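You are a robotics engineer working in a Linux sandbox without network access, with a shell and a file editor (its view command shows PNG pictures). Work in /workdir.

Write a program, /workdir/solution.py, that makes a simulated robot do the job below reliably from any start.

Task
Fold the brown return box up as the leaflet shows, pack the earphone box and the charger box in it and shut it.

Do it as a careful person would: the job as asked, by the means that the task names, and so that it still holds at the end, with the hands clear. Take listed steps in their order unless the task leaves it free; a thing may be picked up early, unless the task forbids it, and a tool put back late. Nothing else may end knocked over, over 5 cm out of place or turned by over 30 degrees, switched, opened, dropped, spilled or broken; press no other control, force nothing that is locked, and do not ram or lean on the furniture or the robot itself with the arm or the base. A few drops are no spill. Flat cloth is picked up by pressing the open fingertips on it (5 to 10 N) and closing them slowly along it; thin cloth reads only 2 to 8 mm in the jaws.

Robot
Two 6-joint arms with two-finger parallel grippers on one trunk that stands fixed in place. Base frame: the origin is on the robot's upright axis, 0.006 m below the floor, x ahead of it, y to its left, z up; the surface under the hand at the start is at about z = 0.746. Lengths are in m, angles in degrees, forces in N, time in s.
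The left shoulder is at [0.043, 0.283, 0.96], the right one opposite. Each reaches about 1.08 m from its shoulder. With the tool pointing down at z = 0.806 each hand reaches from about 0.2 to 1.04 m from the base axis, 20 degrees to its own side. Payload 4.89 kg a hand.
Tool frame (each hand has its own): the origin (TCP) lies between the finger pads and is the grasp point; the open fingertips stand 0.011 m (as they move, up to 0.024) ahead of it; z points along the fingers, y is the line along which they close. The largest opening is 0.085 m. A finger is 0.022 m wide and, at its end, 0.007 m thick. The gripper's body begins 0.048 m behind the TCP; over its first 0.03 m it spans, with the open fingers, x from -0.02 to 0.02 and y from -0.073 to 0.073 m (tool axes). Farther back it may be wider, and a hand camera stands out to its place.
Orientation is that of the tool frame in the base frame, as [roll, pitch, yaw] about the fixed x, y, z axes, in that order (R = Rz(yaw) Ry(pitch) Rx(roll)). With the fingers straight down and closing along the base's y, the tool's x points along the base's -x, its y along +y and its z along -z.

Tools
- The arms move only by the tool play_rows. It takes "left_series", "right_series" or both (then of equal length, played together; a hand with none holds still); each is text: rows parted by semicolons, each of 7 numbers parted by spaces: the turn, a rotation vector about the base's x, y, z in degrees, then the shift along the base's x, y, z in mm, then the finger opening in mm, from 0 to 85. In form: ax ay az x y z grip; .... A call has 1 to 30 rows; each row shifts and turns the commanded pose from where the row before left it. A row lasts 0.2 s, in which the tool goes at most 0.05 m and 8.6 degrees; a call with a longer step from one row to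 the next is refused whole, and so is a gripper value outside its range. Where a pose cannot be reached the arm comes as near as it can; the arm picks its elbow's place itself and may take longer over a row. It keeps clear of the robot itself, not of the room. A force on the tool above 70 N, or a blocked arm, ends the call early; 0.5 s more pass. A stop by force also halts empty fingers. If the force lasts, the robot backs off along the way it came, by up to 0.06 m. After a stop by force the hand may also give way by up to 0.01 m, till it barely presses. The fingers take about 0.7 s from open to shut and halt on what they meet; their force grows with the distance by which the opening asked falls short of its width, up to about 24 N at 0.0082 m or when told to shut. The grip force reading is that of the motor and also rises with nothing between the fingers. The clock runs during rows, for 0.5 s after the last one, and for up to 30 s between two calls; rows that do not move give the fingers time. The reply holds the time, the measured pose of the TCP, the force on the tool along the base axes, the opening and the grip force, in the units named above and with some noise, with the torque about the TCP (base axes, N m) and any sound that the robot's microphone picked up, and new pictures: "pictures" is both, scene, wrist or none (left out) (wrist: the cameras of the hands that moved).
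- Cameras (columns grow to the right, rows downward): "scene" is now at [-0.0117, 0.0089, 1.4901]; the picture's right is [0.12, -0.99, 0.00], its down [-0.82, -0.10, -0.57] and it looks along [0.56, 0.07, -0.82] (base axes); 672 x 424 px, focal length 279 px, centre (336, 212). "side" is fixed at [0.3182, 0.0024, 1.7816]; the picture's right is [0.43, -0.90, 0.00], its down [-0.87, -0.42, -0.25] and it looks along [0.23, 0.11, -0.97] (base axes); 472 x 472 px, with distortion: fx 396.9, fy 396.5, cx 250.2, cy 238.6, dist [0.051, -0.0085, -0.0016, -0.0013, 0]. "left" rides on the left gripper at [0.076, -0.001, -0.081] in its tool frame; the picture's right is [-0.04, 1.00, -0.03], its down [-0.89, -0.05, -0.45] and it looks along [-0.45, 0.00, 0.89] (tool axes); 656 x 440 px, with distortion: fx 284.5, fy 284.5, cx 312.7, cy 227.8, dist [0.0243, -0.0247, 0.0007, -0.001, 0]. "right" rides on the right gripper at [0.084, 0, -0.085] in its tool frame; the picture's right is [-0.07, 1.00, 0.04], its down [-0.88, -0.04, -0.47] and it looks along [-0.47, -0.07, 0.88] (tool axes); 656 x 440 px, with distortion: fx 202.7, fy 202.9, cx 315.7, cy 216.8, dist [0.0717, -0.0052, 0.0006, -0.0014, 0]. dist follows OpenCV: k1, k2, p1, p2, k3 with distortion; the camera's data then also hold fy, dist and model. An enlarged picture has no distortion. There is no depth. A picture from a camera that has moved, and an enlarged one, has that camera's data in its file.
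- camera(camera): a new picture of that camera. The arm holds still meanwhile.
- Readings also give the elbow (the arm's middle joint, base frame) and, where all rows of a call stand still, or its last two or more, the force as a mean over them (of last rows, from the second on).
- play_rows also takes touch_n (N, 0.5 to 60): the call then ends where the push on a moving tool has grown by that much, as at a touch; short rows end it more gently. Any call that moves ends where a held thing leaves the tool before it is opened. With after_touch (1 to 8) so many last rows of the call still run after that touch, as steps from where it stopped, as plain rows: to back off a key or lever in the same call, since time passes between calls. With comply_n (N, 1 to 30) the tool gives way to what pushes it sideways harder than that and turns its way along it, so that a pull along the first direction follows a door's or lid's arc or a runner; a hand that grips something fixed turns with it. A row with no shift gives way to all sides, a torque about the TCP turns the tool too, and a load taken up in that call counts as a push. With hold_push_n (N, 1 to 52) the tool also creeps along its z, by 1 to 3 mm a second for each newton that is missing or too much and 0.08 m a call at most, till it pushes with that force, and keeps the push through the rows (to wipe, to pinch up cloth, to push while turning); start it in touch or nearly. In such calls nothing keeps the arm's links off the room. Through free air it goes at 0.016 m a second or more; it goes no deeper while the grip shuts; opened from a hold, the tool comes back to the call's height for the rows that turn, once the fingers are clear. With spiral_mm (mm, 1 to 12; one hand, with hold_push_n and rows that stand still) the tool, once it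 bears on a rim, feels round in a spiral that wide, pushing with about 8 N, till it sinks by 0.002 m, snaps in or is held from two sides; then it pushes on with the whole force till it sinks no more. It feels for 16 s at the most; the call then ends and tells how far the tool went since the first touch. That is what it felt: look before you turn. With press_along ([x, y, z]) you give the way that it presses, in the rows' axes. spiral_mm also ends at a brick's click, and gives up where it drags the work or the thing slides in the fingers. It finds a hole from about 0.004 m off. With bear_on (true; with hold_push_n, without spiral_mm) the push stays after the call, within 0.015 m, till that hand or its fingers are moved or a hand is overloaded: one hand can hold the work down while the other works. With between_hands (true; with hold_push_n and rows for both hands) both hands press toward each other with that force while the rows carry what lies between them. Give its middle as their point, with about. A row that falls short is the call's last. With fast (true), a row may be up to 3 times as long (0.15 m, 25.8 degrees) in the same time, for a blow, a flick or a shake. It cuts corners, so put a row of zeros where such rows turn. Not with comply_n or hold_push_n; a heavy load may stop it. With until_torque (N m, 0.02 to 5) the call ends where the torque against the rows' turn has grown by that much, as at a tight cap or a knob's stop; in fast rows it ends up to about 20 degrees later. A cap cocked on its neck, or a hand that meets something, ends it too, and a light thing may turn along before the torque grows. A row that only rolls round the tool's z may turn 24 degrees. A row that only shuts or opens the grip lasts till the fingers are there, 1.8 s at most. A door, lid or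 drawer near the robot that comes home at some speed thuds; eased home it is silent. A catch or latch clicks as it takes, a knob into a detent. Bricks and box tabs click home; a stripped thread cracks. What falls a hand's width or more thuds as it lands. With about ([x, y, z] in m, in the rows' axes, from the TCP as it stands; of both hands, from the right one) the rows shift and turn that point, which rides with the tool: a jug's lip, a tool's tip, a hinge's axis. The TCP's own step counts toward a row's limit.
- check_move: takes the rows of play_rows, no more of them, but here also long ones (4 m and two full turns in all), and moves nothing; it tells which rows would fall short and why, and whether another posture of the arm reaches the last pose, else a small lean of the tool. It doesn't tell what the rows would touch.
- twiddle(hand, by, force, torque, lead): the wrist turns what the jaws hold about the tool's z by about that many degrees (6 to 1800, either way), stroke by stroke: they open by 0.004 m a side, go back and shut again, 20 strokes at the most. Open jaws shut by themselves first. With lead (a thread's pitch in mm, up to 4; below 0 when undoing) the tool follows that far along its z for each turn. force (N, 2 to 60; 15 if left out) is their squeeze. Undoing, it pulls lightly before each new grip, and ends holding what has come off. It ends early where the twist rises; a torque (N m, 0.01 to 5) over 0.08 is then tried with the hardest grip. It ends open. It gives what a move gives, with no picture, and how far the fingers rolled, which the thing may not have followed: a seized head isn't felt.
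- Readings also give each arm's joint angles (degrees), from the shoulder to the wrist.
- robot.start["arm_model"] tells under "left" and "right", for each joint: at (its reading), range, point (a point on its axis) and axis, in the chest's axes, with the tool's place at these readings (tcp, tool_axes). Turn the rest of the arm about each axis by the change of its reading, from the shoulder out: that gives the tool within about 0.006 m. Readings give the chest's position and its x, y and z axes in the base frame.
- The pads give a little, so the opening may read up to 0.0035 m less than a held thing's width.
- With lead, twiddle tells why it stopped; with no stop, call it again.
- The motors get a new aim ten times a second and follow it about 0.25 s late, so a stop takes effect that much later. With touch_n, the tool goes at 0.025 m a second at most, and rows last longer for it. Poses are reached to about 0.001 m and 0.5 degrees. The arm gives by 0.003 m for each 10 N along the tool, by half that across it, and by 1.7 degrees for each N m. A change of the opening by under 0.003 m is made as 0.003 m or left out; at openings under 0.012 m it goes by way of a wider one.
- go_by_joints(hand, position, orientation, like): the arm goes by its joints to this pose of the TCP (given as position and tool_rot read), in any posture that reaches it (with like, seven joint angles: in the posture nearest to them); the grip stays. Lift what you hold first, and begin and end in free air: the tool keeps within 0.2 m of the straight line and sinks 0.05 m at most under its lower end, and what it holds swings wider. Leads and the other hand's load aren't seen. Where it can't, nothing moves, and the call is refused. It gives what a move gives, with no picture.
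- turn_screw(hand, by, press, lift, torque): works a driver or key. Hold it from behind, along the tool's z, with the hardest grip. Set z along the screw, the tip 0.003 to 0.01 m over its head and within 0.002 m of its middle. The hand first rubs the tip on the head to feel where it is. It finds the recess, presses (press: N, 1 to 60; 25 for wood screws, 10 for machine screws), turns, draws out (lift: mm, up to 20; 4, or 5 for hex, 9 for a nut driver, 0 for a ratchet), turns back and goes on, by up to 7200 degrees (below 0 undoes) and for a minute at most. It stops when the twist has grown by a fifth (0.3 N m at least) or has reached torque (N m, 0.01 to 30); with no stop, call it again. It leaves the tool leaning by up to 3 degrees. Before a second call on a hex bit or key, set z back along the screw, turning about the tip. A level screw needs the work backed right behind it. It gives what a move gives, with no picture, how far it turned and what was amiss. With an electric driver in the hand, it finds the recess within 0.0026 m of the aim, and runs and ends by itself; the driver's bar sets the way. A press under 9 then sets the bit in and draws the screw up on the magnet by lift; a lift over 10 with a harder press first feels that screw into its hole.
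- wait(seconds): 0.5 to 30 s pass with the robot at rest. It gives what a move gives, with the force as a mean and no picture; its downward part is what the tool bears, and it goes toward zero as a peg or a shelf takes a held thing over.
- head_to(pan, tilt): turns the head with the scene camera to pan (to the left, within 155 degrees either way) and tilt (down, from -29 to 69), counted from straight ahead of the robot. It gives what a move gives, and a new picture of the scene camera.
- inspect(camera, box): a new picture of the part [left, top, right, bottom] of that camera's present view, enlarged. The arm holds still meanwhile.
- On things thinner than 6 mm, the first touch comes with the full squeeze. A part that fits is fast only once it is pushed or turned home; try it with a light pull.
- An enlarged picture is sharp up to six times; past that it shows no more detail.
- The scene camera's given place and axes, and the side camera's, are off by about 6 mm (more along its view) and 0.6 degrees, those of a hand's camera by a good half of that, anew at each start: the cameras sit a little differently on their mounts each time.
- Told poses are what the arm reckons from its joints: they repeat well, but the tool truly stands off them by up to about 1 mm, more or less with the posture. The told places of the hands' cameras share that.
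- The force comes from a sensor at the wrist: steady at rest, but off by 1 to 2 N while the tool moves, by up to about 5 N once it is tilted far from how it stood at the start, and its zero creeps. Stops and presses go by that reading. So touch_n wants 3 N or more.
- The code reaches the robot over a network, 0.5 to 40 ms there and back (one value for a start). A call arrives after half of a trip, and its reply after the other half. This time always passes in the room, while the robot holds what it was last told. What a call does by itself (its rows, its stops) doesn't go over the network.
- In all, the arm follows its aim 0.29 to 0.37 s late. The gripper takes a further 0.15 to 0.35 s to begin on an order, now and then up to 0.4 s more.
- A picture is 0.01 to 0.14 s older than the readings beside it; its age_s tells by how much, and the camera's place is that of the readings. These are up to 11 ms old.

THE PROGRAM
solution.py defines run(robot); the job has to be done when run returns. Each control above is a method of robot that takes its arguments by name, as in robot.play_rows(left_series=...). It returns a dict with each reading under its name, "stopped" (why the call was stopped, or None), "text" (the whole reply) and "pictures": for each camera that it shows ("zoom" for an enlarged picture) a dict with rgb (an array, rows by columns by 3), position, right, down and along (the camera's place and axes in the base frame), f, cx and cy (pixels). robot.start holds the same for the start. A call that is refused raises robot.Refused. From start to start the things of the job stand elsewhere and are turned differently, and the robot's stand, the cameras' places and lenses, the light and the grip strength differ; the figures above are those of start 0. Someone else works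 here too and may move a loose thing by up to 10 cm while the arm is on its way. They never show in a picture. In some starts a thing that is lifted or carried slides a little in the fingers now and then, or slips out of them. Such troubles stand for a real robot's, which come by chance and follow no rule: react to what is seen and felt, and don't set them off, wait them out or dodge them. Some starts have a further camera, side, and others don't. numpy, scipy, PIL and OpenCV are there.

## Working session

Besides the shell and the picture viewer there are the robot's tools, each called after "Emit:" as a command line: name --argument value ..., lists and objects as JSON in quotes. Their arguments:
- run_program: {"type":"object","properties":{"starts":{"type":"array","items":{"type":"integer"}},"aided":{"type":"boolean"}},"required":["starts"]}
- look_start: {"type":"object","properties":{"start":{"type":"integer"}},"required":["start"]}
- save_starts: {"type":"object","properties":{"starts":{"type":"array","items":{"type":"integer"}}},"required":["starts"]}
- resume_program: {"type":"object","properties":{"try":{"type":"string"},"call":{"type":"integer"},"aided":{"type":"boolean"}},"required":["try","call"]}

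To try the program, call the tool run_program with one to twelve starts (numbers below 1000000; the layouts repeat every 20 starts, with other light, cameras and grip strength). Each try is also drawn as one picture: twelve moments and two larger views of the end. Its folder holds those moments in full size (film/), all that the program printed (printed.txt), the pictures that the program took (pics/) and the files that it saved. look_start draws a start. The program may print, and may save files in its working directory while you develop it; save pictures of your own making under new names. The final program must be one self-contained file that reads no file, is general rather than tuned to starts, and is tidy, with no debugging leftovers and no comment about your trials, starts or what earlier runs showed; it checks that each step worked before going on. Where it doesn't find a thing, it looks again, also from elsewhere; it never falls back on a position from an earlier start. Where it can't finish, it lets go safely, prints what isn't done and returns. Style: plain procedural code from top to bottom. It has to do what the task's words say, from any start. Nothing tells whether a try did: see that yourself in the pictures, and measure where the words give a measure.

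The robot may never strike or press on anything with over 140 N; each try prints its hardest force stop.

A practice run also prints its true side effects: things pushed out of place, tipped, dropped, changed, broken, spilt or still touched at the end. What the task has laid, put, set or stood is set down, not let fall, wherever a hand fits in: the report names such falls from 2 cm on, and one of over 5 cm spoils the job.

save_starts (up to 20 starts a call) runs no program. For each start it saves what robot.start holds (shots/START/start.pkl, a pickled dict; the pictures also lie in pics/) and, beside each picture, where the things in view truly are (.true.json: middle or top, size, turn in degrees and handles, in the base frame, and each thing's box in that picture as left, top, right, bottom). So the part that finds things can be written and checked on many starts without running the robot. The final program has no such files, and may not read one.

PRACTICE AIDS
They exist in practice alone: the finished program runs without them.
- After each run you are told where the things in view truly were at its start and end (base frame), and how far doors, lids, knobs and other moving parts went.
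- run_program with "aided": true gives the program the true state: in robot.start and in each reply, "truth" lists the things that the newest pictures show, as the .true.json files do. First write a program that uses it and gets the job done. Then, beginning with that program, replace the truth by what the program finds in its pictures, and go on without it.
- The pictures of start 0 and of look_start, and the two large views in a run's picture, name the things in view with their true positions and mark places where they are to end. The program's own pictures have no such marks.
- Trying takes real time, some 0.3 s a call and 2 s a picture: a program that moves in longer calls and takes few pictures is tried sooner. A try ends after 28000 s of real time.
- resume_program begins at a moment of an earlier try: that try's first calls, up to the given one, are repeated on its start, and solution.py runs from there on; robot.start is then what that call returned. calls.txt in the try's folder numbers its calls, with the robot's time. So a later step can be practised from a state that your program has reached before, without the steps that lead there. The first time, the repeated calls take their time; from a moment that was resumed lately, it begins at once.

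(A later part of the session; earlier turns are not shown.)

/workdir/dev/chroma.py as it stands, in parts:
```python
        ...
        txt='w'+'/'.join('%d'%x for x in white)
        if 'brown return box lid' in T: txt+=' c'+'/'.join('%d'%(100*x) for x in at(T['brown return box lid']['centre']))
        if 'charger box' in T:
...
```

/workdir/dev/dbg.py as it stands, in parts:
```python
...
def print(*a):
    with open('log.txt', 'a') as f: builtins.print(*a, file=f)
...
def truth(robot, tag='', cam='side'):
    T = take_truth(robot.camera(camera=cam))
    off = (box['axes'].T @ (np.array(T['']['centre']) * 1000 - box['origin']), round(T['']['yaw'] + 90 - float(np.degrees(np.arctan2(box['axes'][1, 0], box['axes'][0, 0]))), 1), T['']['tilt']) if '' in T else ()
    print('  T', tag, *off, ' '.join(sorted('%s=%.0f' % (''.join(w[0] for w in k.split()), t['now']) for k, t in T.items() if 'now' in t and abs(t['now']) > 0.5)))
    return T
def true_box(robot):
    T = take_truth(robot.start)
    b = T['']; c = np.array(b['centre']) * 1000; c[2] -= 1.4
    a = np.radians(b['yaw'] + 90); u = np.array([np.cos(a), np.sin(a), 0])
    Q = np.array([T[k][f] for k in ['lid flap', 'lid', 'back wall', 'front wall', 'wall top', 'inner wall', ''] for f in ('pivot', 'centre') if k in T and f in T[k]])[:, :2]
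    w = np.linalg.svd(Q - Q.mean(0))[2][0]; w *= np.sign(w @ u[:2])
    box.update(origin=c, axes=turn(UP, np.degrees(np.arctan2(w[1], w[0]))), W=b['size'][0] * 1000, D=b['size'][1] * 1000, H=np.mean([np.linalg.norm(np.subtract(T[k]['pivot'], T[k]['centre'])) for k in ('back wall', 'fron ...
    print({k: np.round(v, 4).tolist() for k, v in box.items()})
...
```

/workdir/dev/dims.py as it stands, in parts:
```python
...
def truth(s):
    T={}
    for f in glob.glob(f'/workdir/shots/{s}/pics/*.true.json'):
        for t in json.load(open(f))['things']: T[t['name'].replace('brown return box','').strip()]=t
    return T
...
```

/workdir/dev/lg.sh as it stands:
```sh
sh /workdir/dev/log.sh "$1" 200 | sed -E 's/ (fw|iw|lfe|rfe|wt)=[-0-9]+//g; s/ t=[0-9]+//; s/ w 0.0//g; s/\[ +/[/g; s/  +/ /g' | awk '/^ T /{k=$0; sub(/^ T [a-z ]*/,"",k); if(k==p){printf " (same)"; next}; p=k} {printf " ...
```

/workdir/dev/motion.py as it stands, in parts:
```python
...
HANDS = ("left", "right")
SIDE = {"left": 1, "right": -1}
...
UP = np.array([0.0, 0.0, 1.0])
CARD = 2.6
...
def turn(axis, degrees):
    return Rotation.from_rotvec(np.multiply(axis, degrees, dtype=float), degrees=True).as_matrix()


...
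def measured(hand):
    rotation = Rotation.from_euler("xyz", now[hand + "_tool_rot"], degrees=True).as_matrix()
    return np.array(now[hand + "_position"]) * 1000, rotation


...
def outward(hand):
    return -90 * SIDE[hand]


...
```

View /workdir/tmp/o.png

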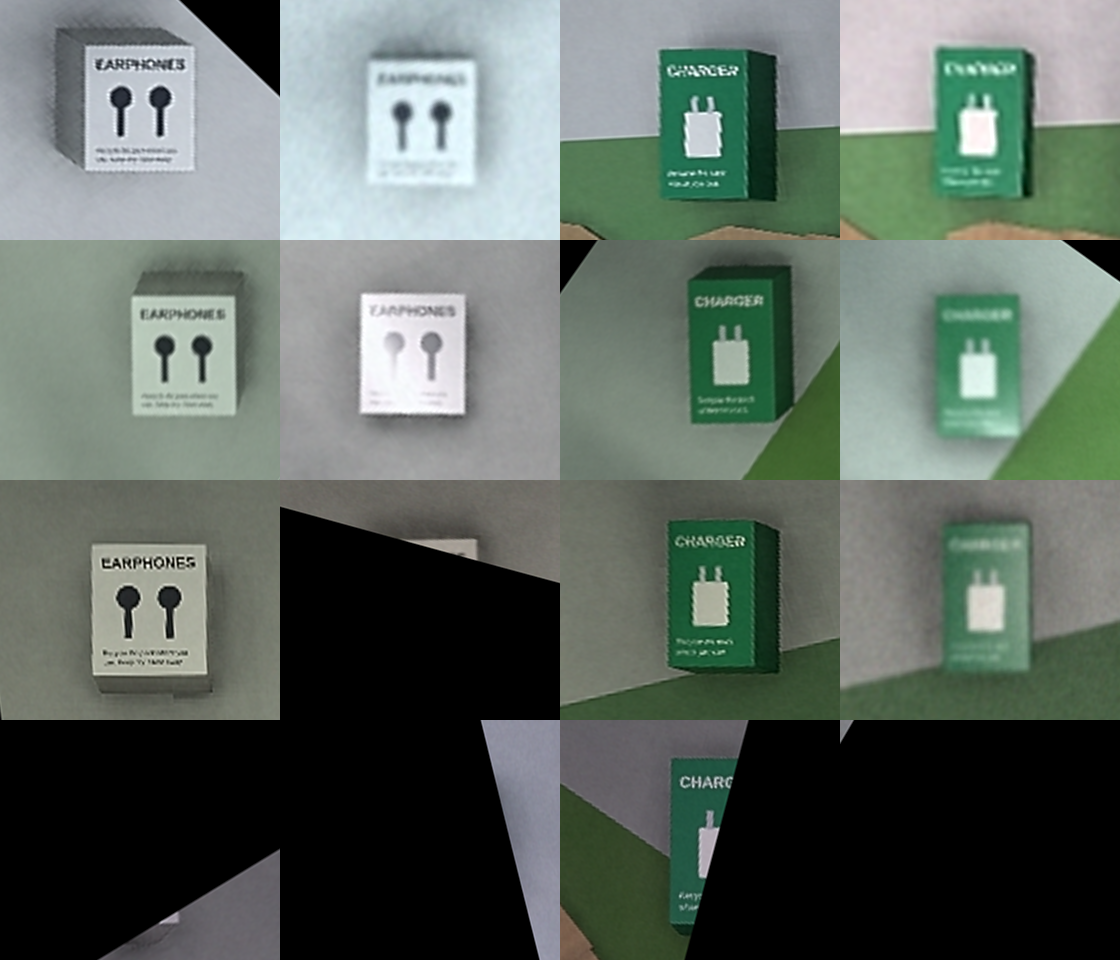

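```bash
cd /workdir && cat > dev/see.py <<'E'


def carton(state):
    """The corners of every panel of the return box, for a pose, size and set of crease angles."""
    W, D, H, ear = state["W"], state["D"], state["H"], state["ear"]
    L, wing = D - 10, H - 7
    frames = {None: (np.array([state["x"], state["y"], state["z"] + CARD / 2]), turn(UP, state["yaw"]))}
    solids = []

    def panel(name, parent, crease, heading, outline):
        origin, axes = frames[parent]
        origin, axes = origin + axes[:, :2] @ crease, axes @ turn(UP, heading) @ turn((0, -1, 0), state.get(name, 0))
        frames[name] = origin, axes
        solids.append(origin + np.array([(*corner, z) for z in (-CARD / 2, CARD / 2) for corner in outline]) @ axes.T)

    def strip(length, half, taper=0):
        return [(0, half), (length, half - taper), (length, taper - half), (0, -half)]

    panel("base", None, (D / 2, 0), 180, strip(D, W / 2))
    panel("front wall", "base", (D, 0), 0, strip(H, W / 2 + 1.3))
    panel("wall top", "front wall", (H, 0), 0, strip(6.5, W / 2 - 2.6))
    panel("inner wall", "wall top", (6.5, 0), 0, strip(H - 2.6, W / 2 - 2.6, 3))
    panel("back wall", None, (D / 2, 0), 0, strip(H, W / 2 + 1.3))
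    panel("lid", "back wall", (H, 0), 0, strip(L, W / 2 - 4.4))
    panel("flap", "lid", (L, 0), 0, strip(0.85 * H, W / 2 - 10, 11))
    for hand, s in SIDE.items():
        panel(hand + " tab", "inner wall", (H - 2.6, -s * 0.27 * W), 0, strip(3.3, 17, 1.5))
        panel(hand + " side", "base", (D / 2, -s * W / 2), -s * 90, strip(H, D / 2 - 3.3))
        for end, e in (("front", s), ("back", -s)):
            outline = [(0, 3), (ear, 3), (ear, H - 12), (ear - 18, H - 2), (0, H - 2)]
            panel(f"{hand} {end} ear", hand + " side", (0, e * (D / 2 - 3.3)), e * 90, np.multiply(outline, (1, -e)))
        outline = [(0, 6), (0.14 * wing, 7), (0.4 * wing, 6 + 0.18 * wing), (0.7 * wing, 6 + 0.48 * wing),
                   (wing, 7 + wing), (wing, L - 25), (0, L - 8)]
        panel(hand + " wing", "lid", (0, s * (W / 2 - 4.4)), s * 90, np.multiply(outline, (1, -s)))
    return solids


def label(state, left=-0.5, low=-0.5, right=0.5, high=0.5):
    """A rectangle on the top face of a small box, given in shares of its width and length."""
    corners = np.array([(left, low, 1), (right, low, 1), (right, high, 1), (left, high, 1)])
    corners = corners * (state["width"], state["length"], state["height"])
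    return [(state["x"], state["y"], state["z"]) + corners @ turn(UP, state["yaw"]).T]


def brownness(colour):
    return colour @ (10, -7, -3) / (colour.sum(-1) + 0.3)


def greenness(colour):
    return colour @ (-4, 2, 2) / (colour.sum(-1) + 0.3)


def brightness(colour):
    return colour.mean(-1)


def project(view, points, error=None):
    """Pixels of base-frame points; error is how far the camera truly sits off its told place and axes."""
    error = mount[view["camera"]] if error is None else error
    axes = np.array([view["right"], view["down"], view["along"]])
    local = ((points - 1000 * np.array(view["position"])) @ axes.T - error[:3]) @ turn(error[3:], 1)
    x, y = np.moveaxis(local[..., :2] / np.maximum(local[..., 2:], 10), -1, 0)
    k1, k2, p1, p2, k3 = view.get("dist", np.zeros(5))
    r = np.minimum(x * x + y * y, 3)
    gain = 1 + k1 * r + k2 * r ** 2 + k3 * r ** 3 + 2 * (p1 * y + p2 * x)
    x, y = gain * x + p2 * r, gain * y + p1 * r
    return np.stack([view["f"] * x + view["cx"], view.get("fy", view["f"]) * y + view["cy"]], -1)


def colours(view, pixels, blur=0.8):
    """White-balanced colours at the given pixels."""
    picture = cv2.GaussianBlur(np.float32(view["rgb"] / white[view["camera"]]), (0, 0), blur)
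    return cv2.remap(picture, np.float32(pixels), None, cv2.INTER_LINEAR)


def paint(canvas, polygons, value=1):
    for corners in polygons:
        cv2.fillConvexPoly(canvas, cv2.convexHull(np.int32(corners * 16)), value, shift=4)
    return canvas


def search(view, state, drawing, tone, radius, yaws, cell=2.5):
    """The pose within a radius at which a drawing of the thing matches the picture best, and the score."""
    eye = 1000 * np.array(view["position"])
    level = state["z"] + state.get("height", CARD)
    shadow = lambda p: (eye + (p - eye) * (level - eye[2]) / (p[:, 2:] - eye[2]))[:, :2] - (state["x"], state["y"])
    half = int((np.linalg.norm(shadow(np.vstack(drawing(state)[0][0])), axis=1).max() + 8) / cell)
    steps = cell * np.arange(-half - radius // cell, half + radius // cell + 1)
    ground = np.stack(np.meshgrid(state["x"] + steps, state["y"] + steps, level), -1)[:, :, 0]
    seen = np.float32(np.clip(tone(colours(view, project(view, ground))), 0, 1.3))
    best = 0, state
    for yaw in state["yaw"] + np.array(yaws):
        template = np.zeros((2 * half + 1,) * 2, np.float32)
        for solids, value in drawing(dict(state, yaw=yaw)):
            paint(template, [shadow(solid) / cell + half for solid in solids], value)
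        _, score, _, (i, j) = cv2.minMaxLoc(cv2.matchTemplate(seen, cv2.blur(template, (3, 3)), cv2.TM_CCOEFF_NORMED))
        if score > best[0]:
            best = score, dict(state, x=state["x"] + steps[i + half], y=state["y"] + steps[j + half], yaw=yaw)
    return best


def edges(view, solids, tone, reach):
    """Points on the model's outline, each with the nearby pixel at which the tone drops most steeply outward."""
    corners = np.vstack(solids)
    pixels = project(view, corners)
    unit, blend, normals, first = np.eye(len(corners)), [], [], 0
    for solid in solids:
        ring = first + cv2.convexHull(np.float32(pixels[first:first + len(solid)]), returnPoints=False)[:, 0]
        for i, j in zip(ring, np.roll(ring, -1)):
            length = np.linalg.norm(pixels[j] - pixels[i])
            for share in np.arange(2.5, min(length, 900) - 1.5, 4) / max(length, 1):
                blend.append(unit[i] * (1 - share) + unit[j] * share)
                normals.append((pixels[j] - pixels[i])[::-1] * (1, -1) / length)
        first += len(solid)
    blend, normals = np.array(blend), np.array(normals)
    spots = project(view, blend @ corners)
    along = lambda offsets: np.float32(spots[:, None] + normals[:, None] * np.reshape(offsets, (1, -1, 1)))
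    covered = paint(np.zeros(view["rgb"].shape[:2], np.uint8), [project(view, solid) for solid in solids])
    outer = ~cv2.remap(covered, along((2, 5)), None, cv2.INTER_NEAREST, borderValue=1).any(1)
    offsets = np.arange(-reach - 1.5, reach + 1.6, 0.25)
    profile = tone(colours(view, along(offsets)))
    offsets, drop = offsets[6:-6], profile[:, :-12] - profile[:, 12:]
    found = offsets[np.argmax(drop * (1 - 0.3 * (offsets / reach) ** 2), 1)]
    keep = outer & (drop.max(1) > (0.06 if tone is brightness else 0.25)) & (abs(found) < reach)
    return blend[keep], normals[keep], (spots + normals * found[:, None])[keep], np.sum(keep & (abs(found) < 2)) / max(outer.sum(), 1)


def refine(views, state, model, tone, spreads, reaches=(10, 5, 4), calibrate=False):
    """Fit the named values of a state, and if asked the cameras' mounts, to the outline seen in the pictures.

    Returns the share of the outline that lies on a seen edge in the worst picture, and the fitted state."""
    cameras = sorted({view["camera"] for view in views}) if calibrate else []
    scale = np.concatenate([list(spreads.values())] + [MOUNT_SPREAD * (1 if c == "scene" else 0.6) for c in cameras])

    def unpack(x):
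        values = x * scale
        return {**state, **{key: state[key] + v for key, v in zip(spreads, values)}}, dict(zip(cameras, values[len(spreads):].reshape(-1, 6)))

    def misfit(x):
        fitted, errors = unpack(x)
        corners = np.vstack(model(fitted))
        off = np.concatenate([np.sum((project(view, blend @ corners, errors.get(view["camera"])) - seen) * normals, 1)
                              for view, (blend, normals, seen, _) in zip(views, matches)]) * 4 / reach
        return np.append(np.sign(off) * np.sqrt(np.log1p(off ** 2)), x)

    x = np.zeros(len(scale))
    mount.update(unpack(x)[1])
    for reach in reaches:
        matches = [edges(view, model(unpack(x)[0]), tone, reach) for view in views]
        x = least_squares(misfit, x, max_nfev=15).x
        mount.update(unpack(x)[1])
    return min(match[3] for match in matches), unpack(x)[0]
E
cat > dev/off.py <<'E'
import sys,json,pickle,glob,time; sys.path.insert(0,'/workdir/dev')
from ortho import load as _load
exec(open('/workdir/dev/motion.py').read()); 
MOUNT_SPREAD=np.array([6,6,10,.6,.6,.6]); white={}; mount={}
exec(open('/workdir/dev/see.py').read())
np.set_printoptions(suppress=True, precision=1, linewidth=200)
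def load(f):
    cam=f.split('_')[-1][:-4]; return dict(_load(f),camera='scene' if cam=='zoom' else cam)
def setup(d):
    for cam in ('scene','left','right'):
        px=load(f'{d}/pics/000_{cam}.png')['rgb'].reshape(-1,3); m=px.min(1); white[cam]=np.median(px[m>=np.percentile(m,70)],0); mount[cam]=np.zeros(6)
def draw(view,solids,tone=None):
    im=cv2.resize(view['rgb'][:,:,::-1],None,fx=2,fy=2,interpolation=cv2.INTER_CUBIC)
    for s in solids: cv2.polylines(im,[cv2.convexHull(np.int32((project(view,s)*2+.5)*16))],True,(255,0,255),1,cv2.LINE_AA,4)
    if tone:
        for p in edges(view,solids,tone,4)[2]: cv2.circle(im,tuple(np.int32((p*2+.5)*16)),20,(0,255,255),-1,cv2.LINE_AA,4)
    return im
def r1(d): return {k:round(float(v),1) for k,v in d.items()}
E
cat > dev/o1.py <<'E'
exec(open('/workdir/dev/off.py').read())
for s in (2,6,7,14):
    d=f'runs/035_start{s}'; setup(d); tb,T=pickle.load(open(d+'/truth.pkl','rb'))
    true=dict(x=tb['origin'][0],y=tb['origin'][1],z=tb['origin'][2],yaw=np.degrees(np.arctan2(tb['axes'][1,0],tb['axes'][0,0])),W=tb['W'],D=tb['D'],H=tb['H'],ear=0)
    err=lambda st:r1({k:st[k]-true[k] for k in true})
    t=time.time()
    st=dict(x=550,y=0,z=true['z'],yaw=0,W=174,D=145,H=53,ear=60)
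    v=load(d+'/pics/000_scene.png')
    sc,st=search(v,st,lambda q:[(carton(q),1)],brownness,300,range(-180,180,5),4); print(s,r1(true),'\n',round(sc,2),err(st),round(time.time()-t,1))
    V=[load(f) for f in sorted(glob.glob(d+'/pics/0*.png')) if f[-8:-4] in('left','ight') and '000_' not in f]+[load(d+'/pics/023_zoom.png')]
    sp=dict(x=30,y=30,yaw=10,W=20,D=20,H=8,ear=8)
    sc,st=refine(V[-1:],st,carton,brownness,sp,(30,20,10,5,4)); print(round(sc,2),err(st),round(time.time()-t,1))
    sc,st=refine(V,st,carton,brownness,sp,(30,20,10,5,4),True); print(round(sc,2),err(st),round(time.time()-t,1),*mount.values())
    if s==6: cv2.imwrite('tmp/o.png',draw(V[-1],carton(st),brownness))
E
python3 dev/o1.py
```

```text
2 {'x': 540.0, 'y': 98.0, 'z': 744.6, 'yaw': -10.6, 'W': 184.0, 'D': 146.0, 'H': 54.9, 'ear': 0.0} 
 0.98 {'x': -2.0, 'y': 2.0, 'z': 0.0, 'yaw': 0.6, 'W': -10.0, 'D': -1.0, 'H': -1.9, 'ear': 60.0} 0.3
1.0 {'x': -2.8, 'y': 1.0, 'z': 0.0, 'yaw': 0.4, 'W': 1.0, 'D': -0.3, 'H': -0.1, 'ear': 62.0} 0.5
0.99 {'x': 0.1, 'y': -0.9, 'z': 0.0, 'yaw': 0.0, 'W': -2.8, 'D': -1.9, 'H': -1.2, 'ear': 60.6} 1.5 [-2.7  4.3 20.6  0.4  0.3  0.3] [-1.2 -3.8 -1.  -0.3  0.2  0.2] [-0.4 -4.2  6.5 -0.1  0.  -0.4]
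6 {'x': 487.0, 'y': 116.0, 'z': 735.6, 'yaw': 22.0, 'W': 166.0, 'D': 149.0, 'H': 57.2, 'ear': 0.0} 
 0.97 {'x': -13.0, 'y': 8.0, 'z': 0.0, 'yaw': 3.0, 'W': 8.0, 'D': -4.0, 'H': -4.2, 'ear': 60.0} 0.2
0.98 {'x': -14.4, 'y': 9.0, 'z': 0.0, 'yaw': 0.9, 'W': 1.1, 'D': -2.5, 'H': 0.1, 'ear': 59.8} 0.5
0.95 {'x': 1.3, 'y': 0.1, 'z': 0.0, 'yaw': 0.2, 'W': -3.4, 'D': -3.0, 'H': -0.8, 'ear': 58.4} 1.7 [ 7.2  3.8 28.1  0.9  0.4  0.5] [ 4.6 -4.5 11.8 -0.   0.1 -0.1] [ 1.1 -3.4  2.  -0.2 -0.2 -0. ]
7 {'x': 466.0, 'y': -11.0, 'z': 736.6, 'yaw': 3.8, 'W': 161.0, 'D': 139.0, 'H': 51.5, 'ear': 0.0} 
 0.92 {'x': -4.0, 'y': -5.0, 'z': 0.0, 'yaw': 1.2, 'W': 13.0, 'D': 6.0, 'H': 1.5, 'ear': 60.0} 0.2
1.0 {'x': -4.4, 'y': -4.5, 'z': 0.0, 'yaw': 0.0, 'W': -0.0, 'D': -1.7, 'H': -0.5, 'ear': 57.4} 0.5
0.96 {'x': 0.9, 'y': -0.5, 'z': 0.0, 'yaw': 0.3, 'W': -1.3, 'D': -2.0, 'H': -0.9, 'ear': 57.4} 1.6 [-1.6  1.6 10.9  0.4 -0.  -0.3] [ 0.5 -2.3  7.5 -0.2 -0.   0.1] [ 2.1 -1.4  7.  -0.2 -0.  -0.1]
14 {'x': 482.0, 'y': 50.0, 'z': 738.6, 'yaw': -19.3, 'W': 163.0, 'D': 156.0, 'H': 57.1, 'ear': 0.0} 
 0.94 {'x': -8.0, 'y': -6.0, 'z': 0.0, 'yaw': -0.7, 'W': 11.0, 'D': -11.0, 'H': -4.1, 'ear': 60.0} 0.2
0.95 {'x': -8.6, 'y': -6.1, 'z': 0.0, 'yaw': -0.3, 'W': -1.6, 'D': -1.7, 'H': -0.0, 'ear': 58.0} 0.5
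0.98 {'x': 3.2, 'y': -0.6, 'z': 0.0, 'yaw': -0.1, 'W': -4.8, 'D': -4.5, 'H': -1.8, 'ear': 57.2} 1.9 [ 8.5  0.2 31.1  0.9 -0.5  0. ] [ 2.3 -3.4 13.6 -0.1  0.3  0.3] [ 3.9 -3.3 11.6  0.1 -0.2 -0.2]
```

```bash
cd /workdir && cat > dev/o2.py <<'E'
exec(open('/workdir/dev/off.py').read())
rows=[]
for s in range(20):
    T={}
    for f in glob.glob(f'shots/{s}/pics/*.true.json'):
        T.update({t['name'].replace('brown return box','').strip():t for t in json.load(open(f))['things']})
    c=np.array(T['']['centre'])*1000
    Q=np.array([T[k][f] for k in ['lid flap','lid','back wall','front wall','wall top','inner wall',''] for f in ('pivot','centre') if k in T and f in T[k]])[:,:2]
    w=np.linalg.svd(Q-Q.mean(0))[2][0]; w*=np.sign(w[0]); A=np.array([w,[-w[1],w[0]]])
    g=lambda k,f: A@(np.array(T[k][f] if f!='handles' else T[k][f][0])*1000-c)[:2] if k in T else np.full(2,np.nan)
    W,D=np.array(T['']['size'][:2])*1000
    H=np.nanmean([(g('lid','pivot')-g('back wall','pivot'))[0],(g('front wall','pivot')-g('wall top','pivot'))[0],(g('left side','centre')-g('right side','centre'))[1]-W,(g('back wall','centre')-g('front wall','centre'))[0]-D,((g('lid','pivot')-g('wall top','pivot'))[0]-D)/2])
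    L=(g('lid flap','pivot')-g('lid','pivot'))[0]; flap=2*(g('lid flap','centre')-g('lid flap','pivot'))[0]
    iw=2*(g('inner wall','pivot')-g('inner wall','centre'))[0]
    ear=2*np.nanmean([abs((g(f'{a} {b} ear','centre')-g(f'{a} {b} ear','pivot'))[0]) for a in HANDS for b in('front','back')])
    wing=2*np.nanmean([abs((g(f'{a} lid wing','centre')-g(f'{a} lid wing','pivot'))[1]) for a in HANDS])
    rows.append([W,D,H,L,flap,iw,ear,wing,(g('back wall','pivot')-g('front wall','pivot'))[0],(g('left side','pivot')-g('right side','pivot'))[1]])
R=np.array(rows); print(R[np.argsort(R[:,2])])
for i,n in enumerate('W D H L flap iw ear wing Dp Wp'.split()):
    if i<3: continue
    ok=~np.isnan(R[:,i]); A=np.c_[R[ok,:3]-R[:,:3].mean(0),np.ones(ok.sum())]; k=np.linalg.lstsq(A,R[ok,i],rcond=None)[0]; print(n,np.round(k,2).tolist(),np.std(A@k-R[ok,i]).round(2))
print(R[:,:3].mean(0))
E
python3 dev/o2.py 2>&1 | grep -v Warn
```

```text
[[173.  136.   47.2 125.4  40.5   nan  55.7  35.5   nan   nan]
 [173.  133.   48.8   nan   nan  49.4  55.5  37.3 133.5   nan]
 [190.  141.   50.1   nan   nan  50.6  59.8  37.5 140.9 189.6]
 [188.  146.   50.5 135.9  43.3   nan  59.3  38.    nan   nan]
 [161.  139.   51.3 129.2  42.2   nan  56.1  38.1   nan 161.3]
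 [178.  146.   52.1 135.2  44.    nan  58.8  39.8 146.2   nan]
 [166.  154.   52.2 144.2  42.3   nan  58.2  38.1   nan 167.3]
 [163.  156.   52.9   nan   nan   nan  58.6  40.    nan 163.6]
 [181.  141.   53.1 131.5  43.8   nan  59.4  39.8   nan 181.1]
 [168.  145.   54.4 135.1  44.7   nan  58.1  40.7   nan 168.2]
 [184.  146.   54.8   nan   nan   nan  60.   41.3 145.5 184.2]
 [184.  146.   55.1 135.8  45.7   nan  59.7  41.8 145.6   nan]
 [191.  149.   55.5 138.2  46.5  53.7  60.3  41.3 149.  191. ]
 [185.  145.   55.9   nan   nan  53.8  59.8  43.7 145.6 185.2]
 [168.  154.   56.1 144.4  46.2   nan  58.2  43.4 154.5 168.5]
 [186.  156.   56.2 146.3  47.4   nan  59.3  42.5   nan 186.1]
 [163.  156.   56.9 146.1  48.7   nan  58.4  43.3   nan 163.2]
 [166.  149.   57.3   nan   nan   nan  56.8  44.4 149.3   nan]
 [157.  151.   57.6 140.9  49.4  57.7  57.   43.3 151.7 156.2]
 [177.  157.   58.6 147.3  50.5  57.7  59.2  45.9 157.5 177. ]]
L [-0.01, 1.01, 0.02, 137.24] 0.37
flap [0.01, 0.02, 0.86, 45.17] 0.87
iw [-0.08, 0.21, 0.35, 54.15] 0.17
ear [0.11, 0.1, 0.06, 58.41] 0.65
wing [0.0, -0.03, 0.91, 40.79] 0.62
Dp [-0.02, 1.0, 0.01, 147.55] 0.3
Wp [1.0, 0.05, -0.14, 175.28] 0.37
[175.1 147.3  53.8]
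```

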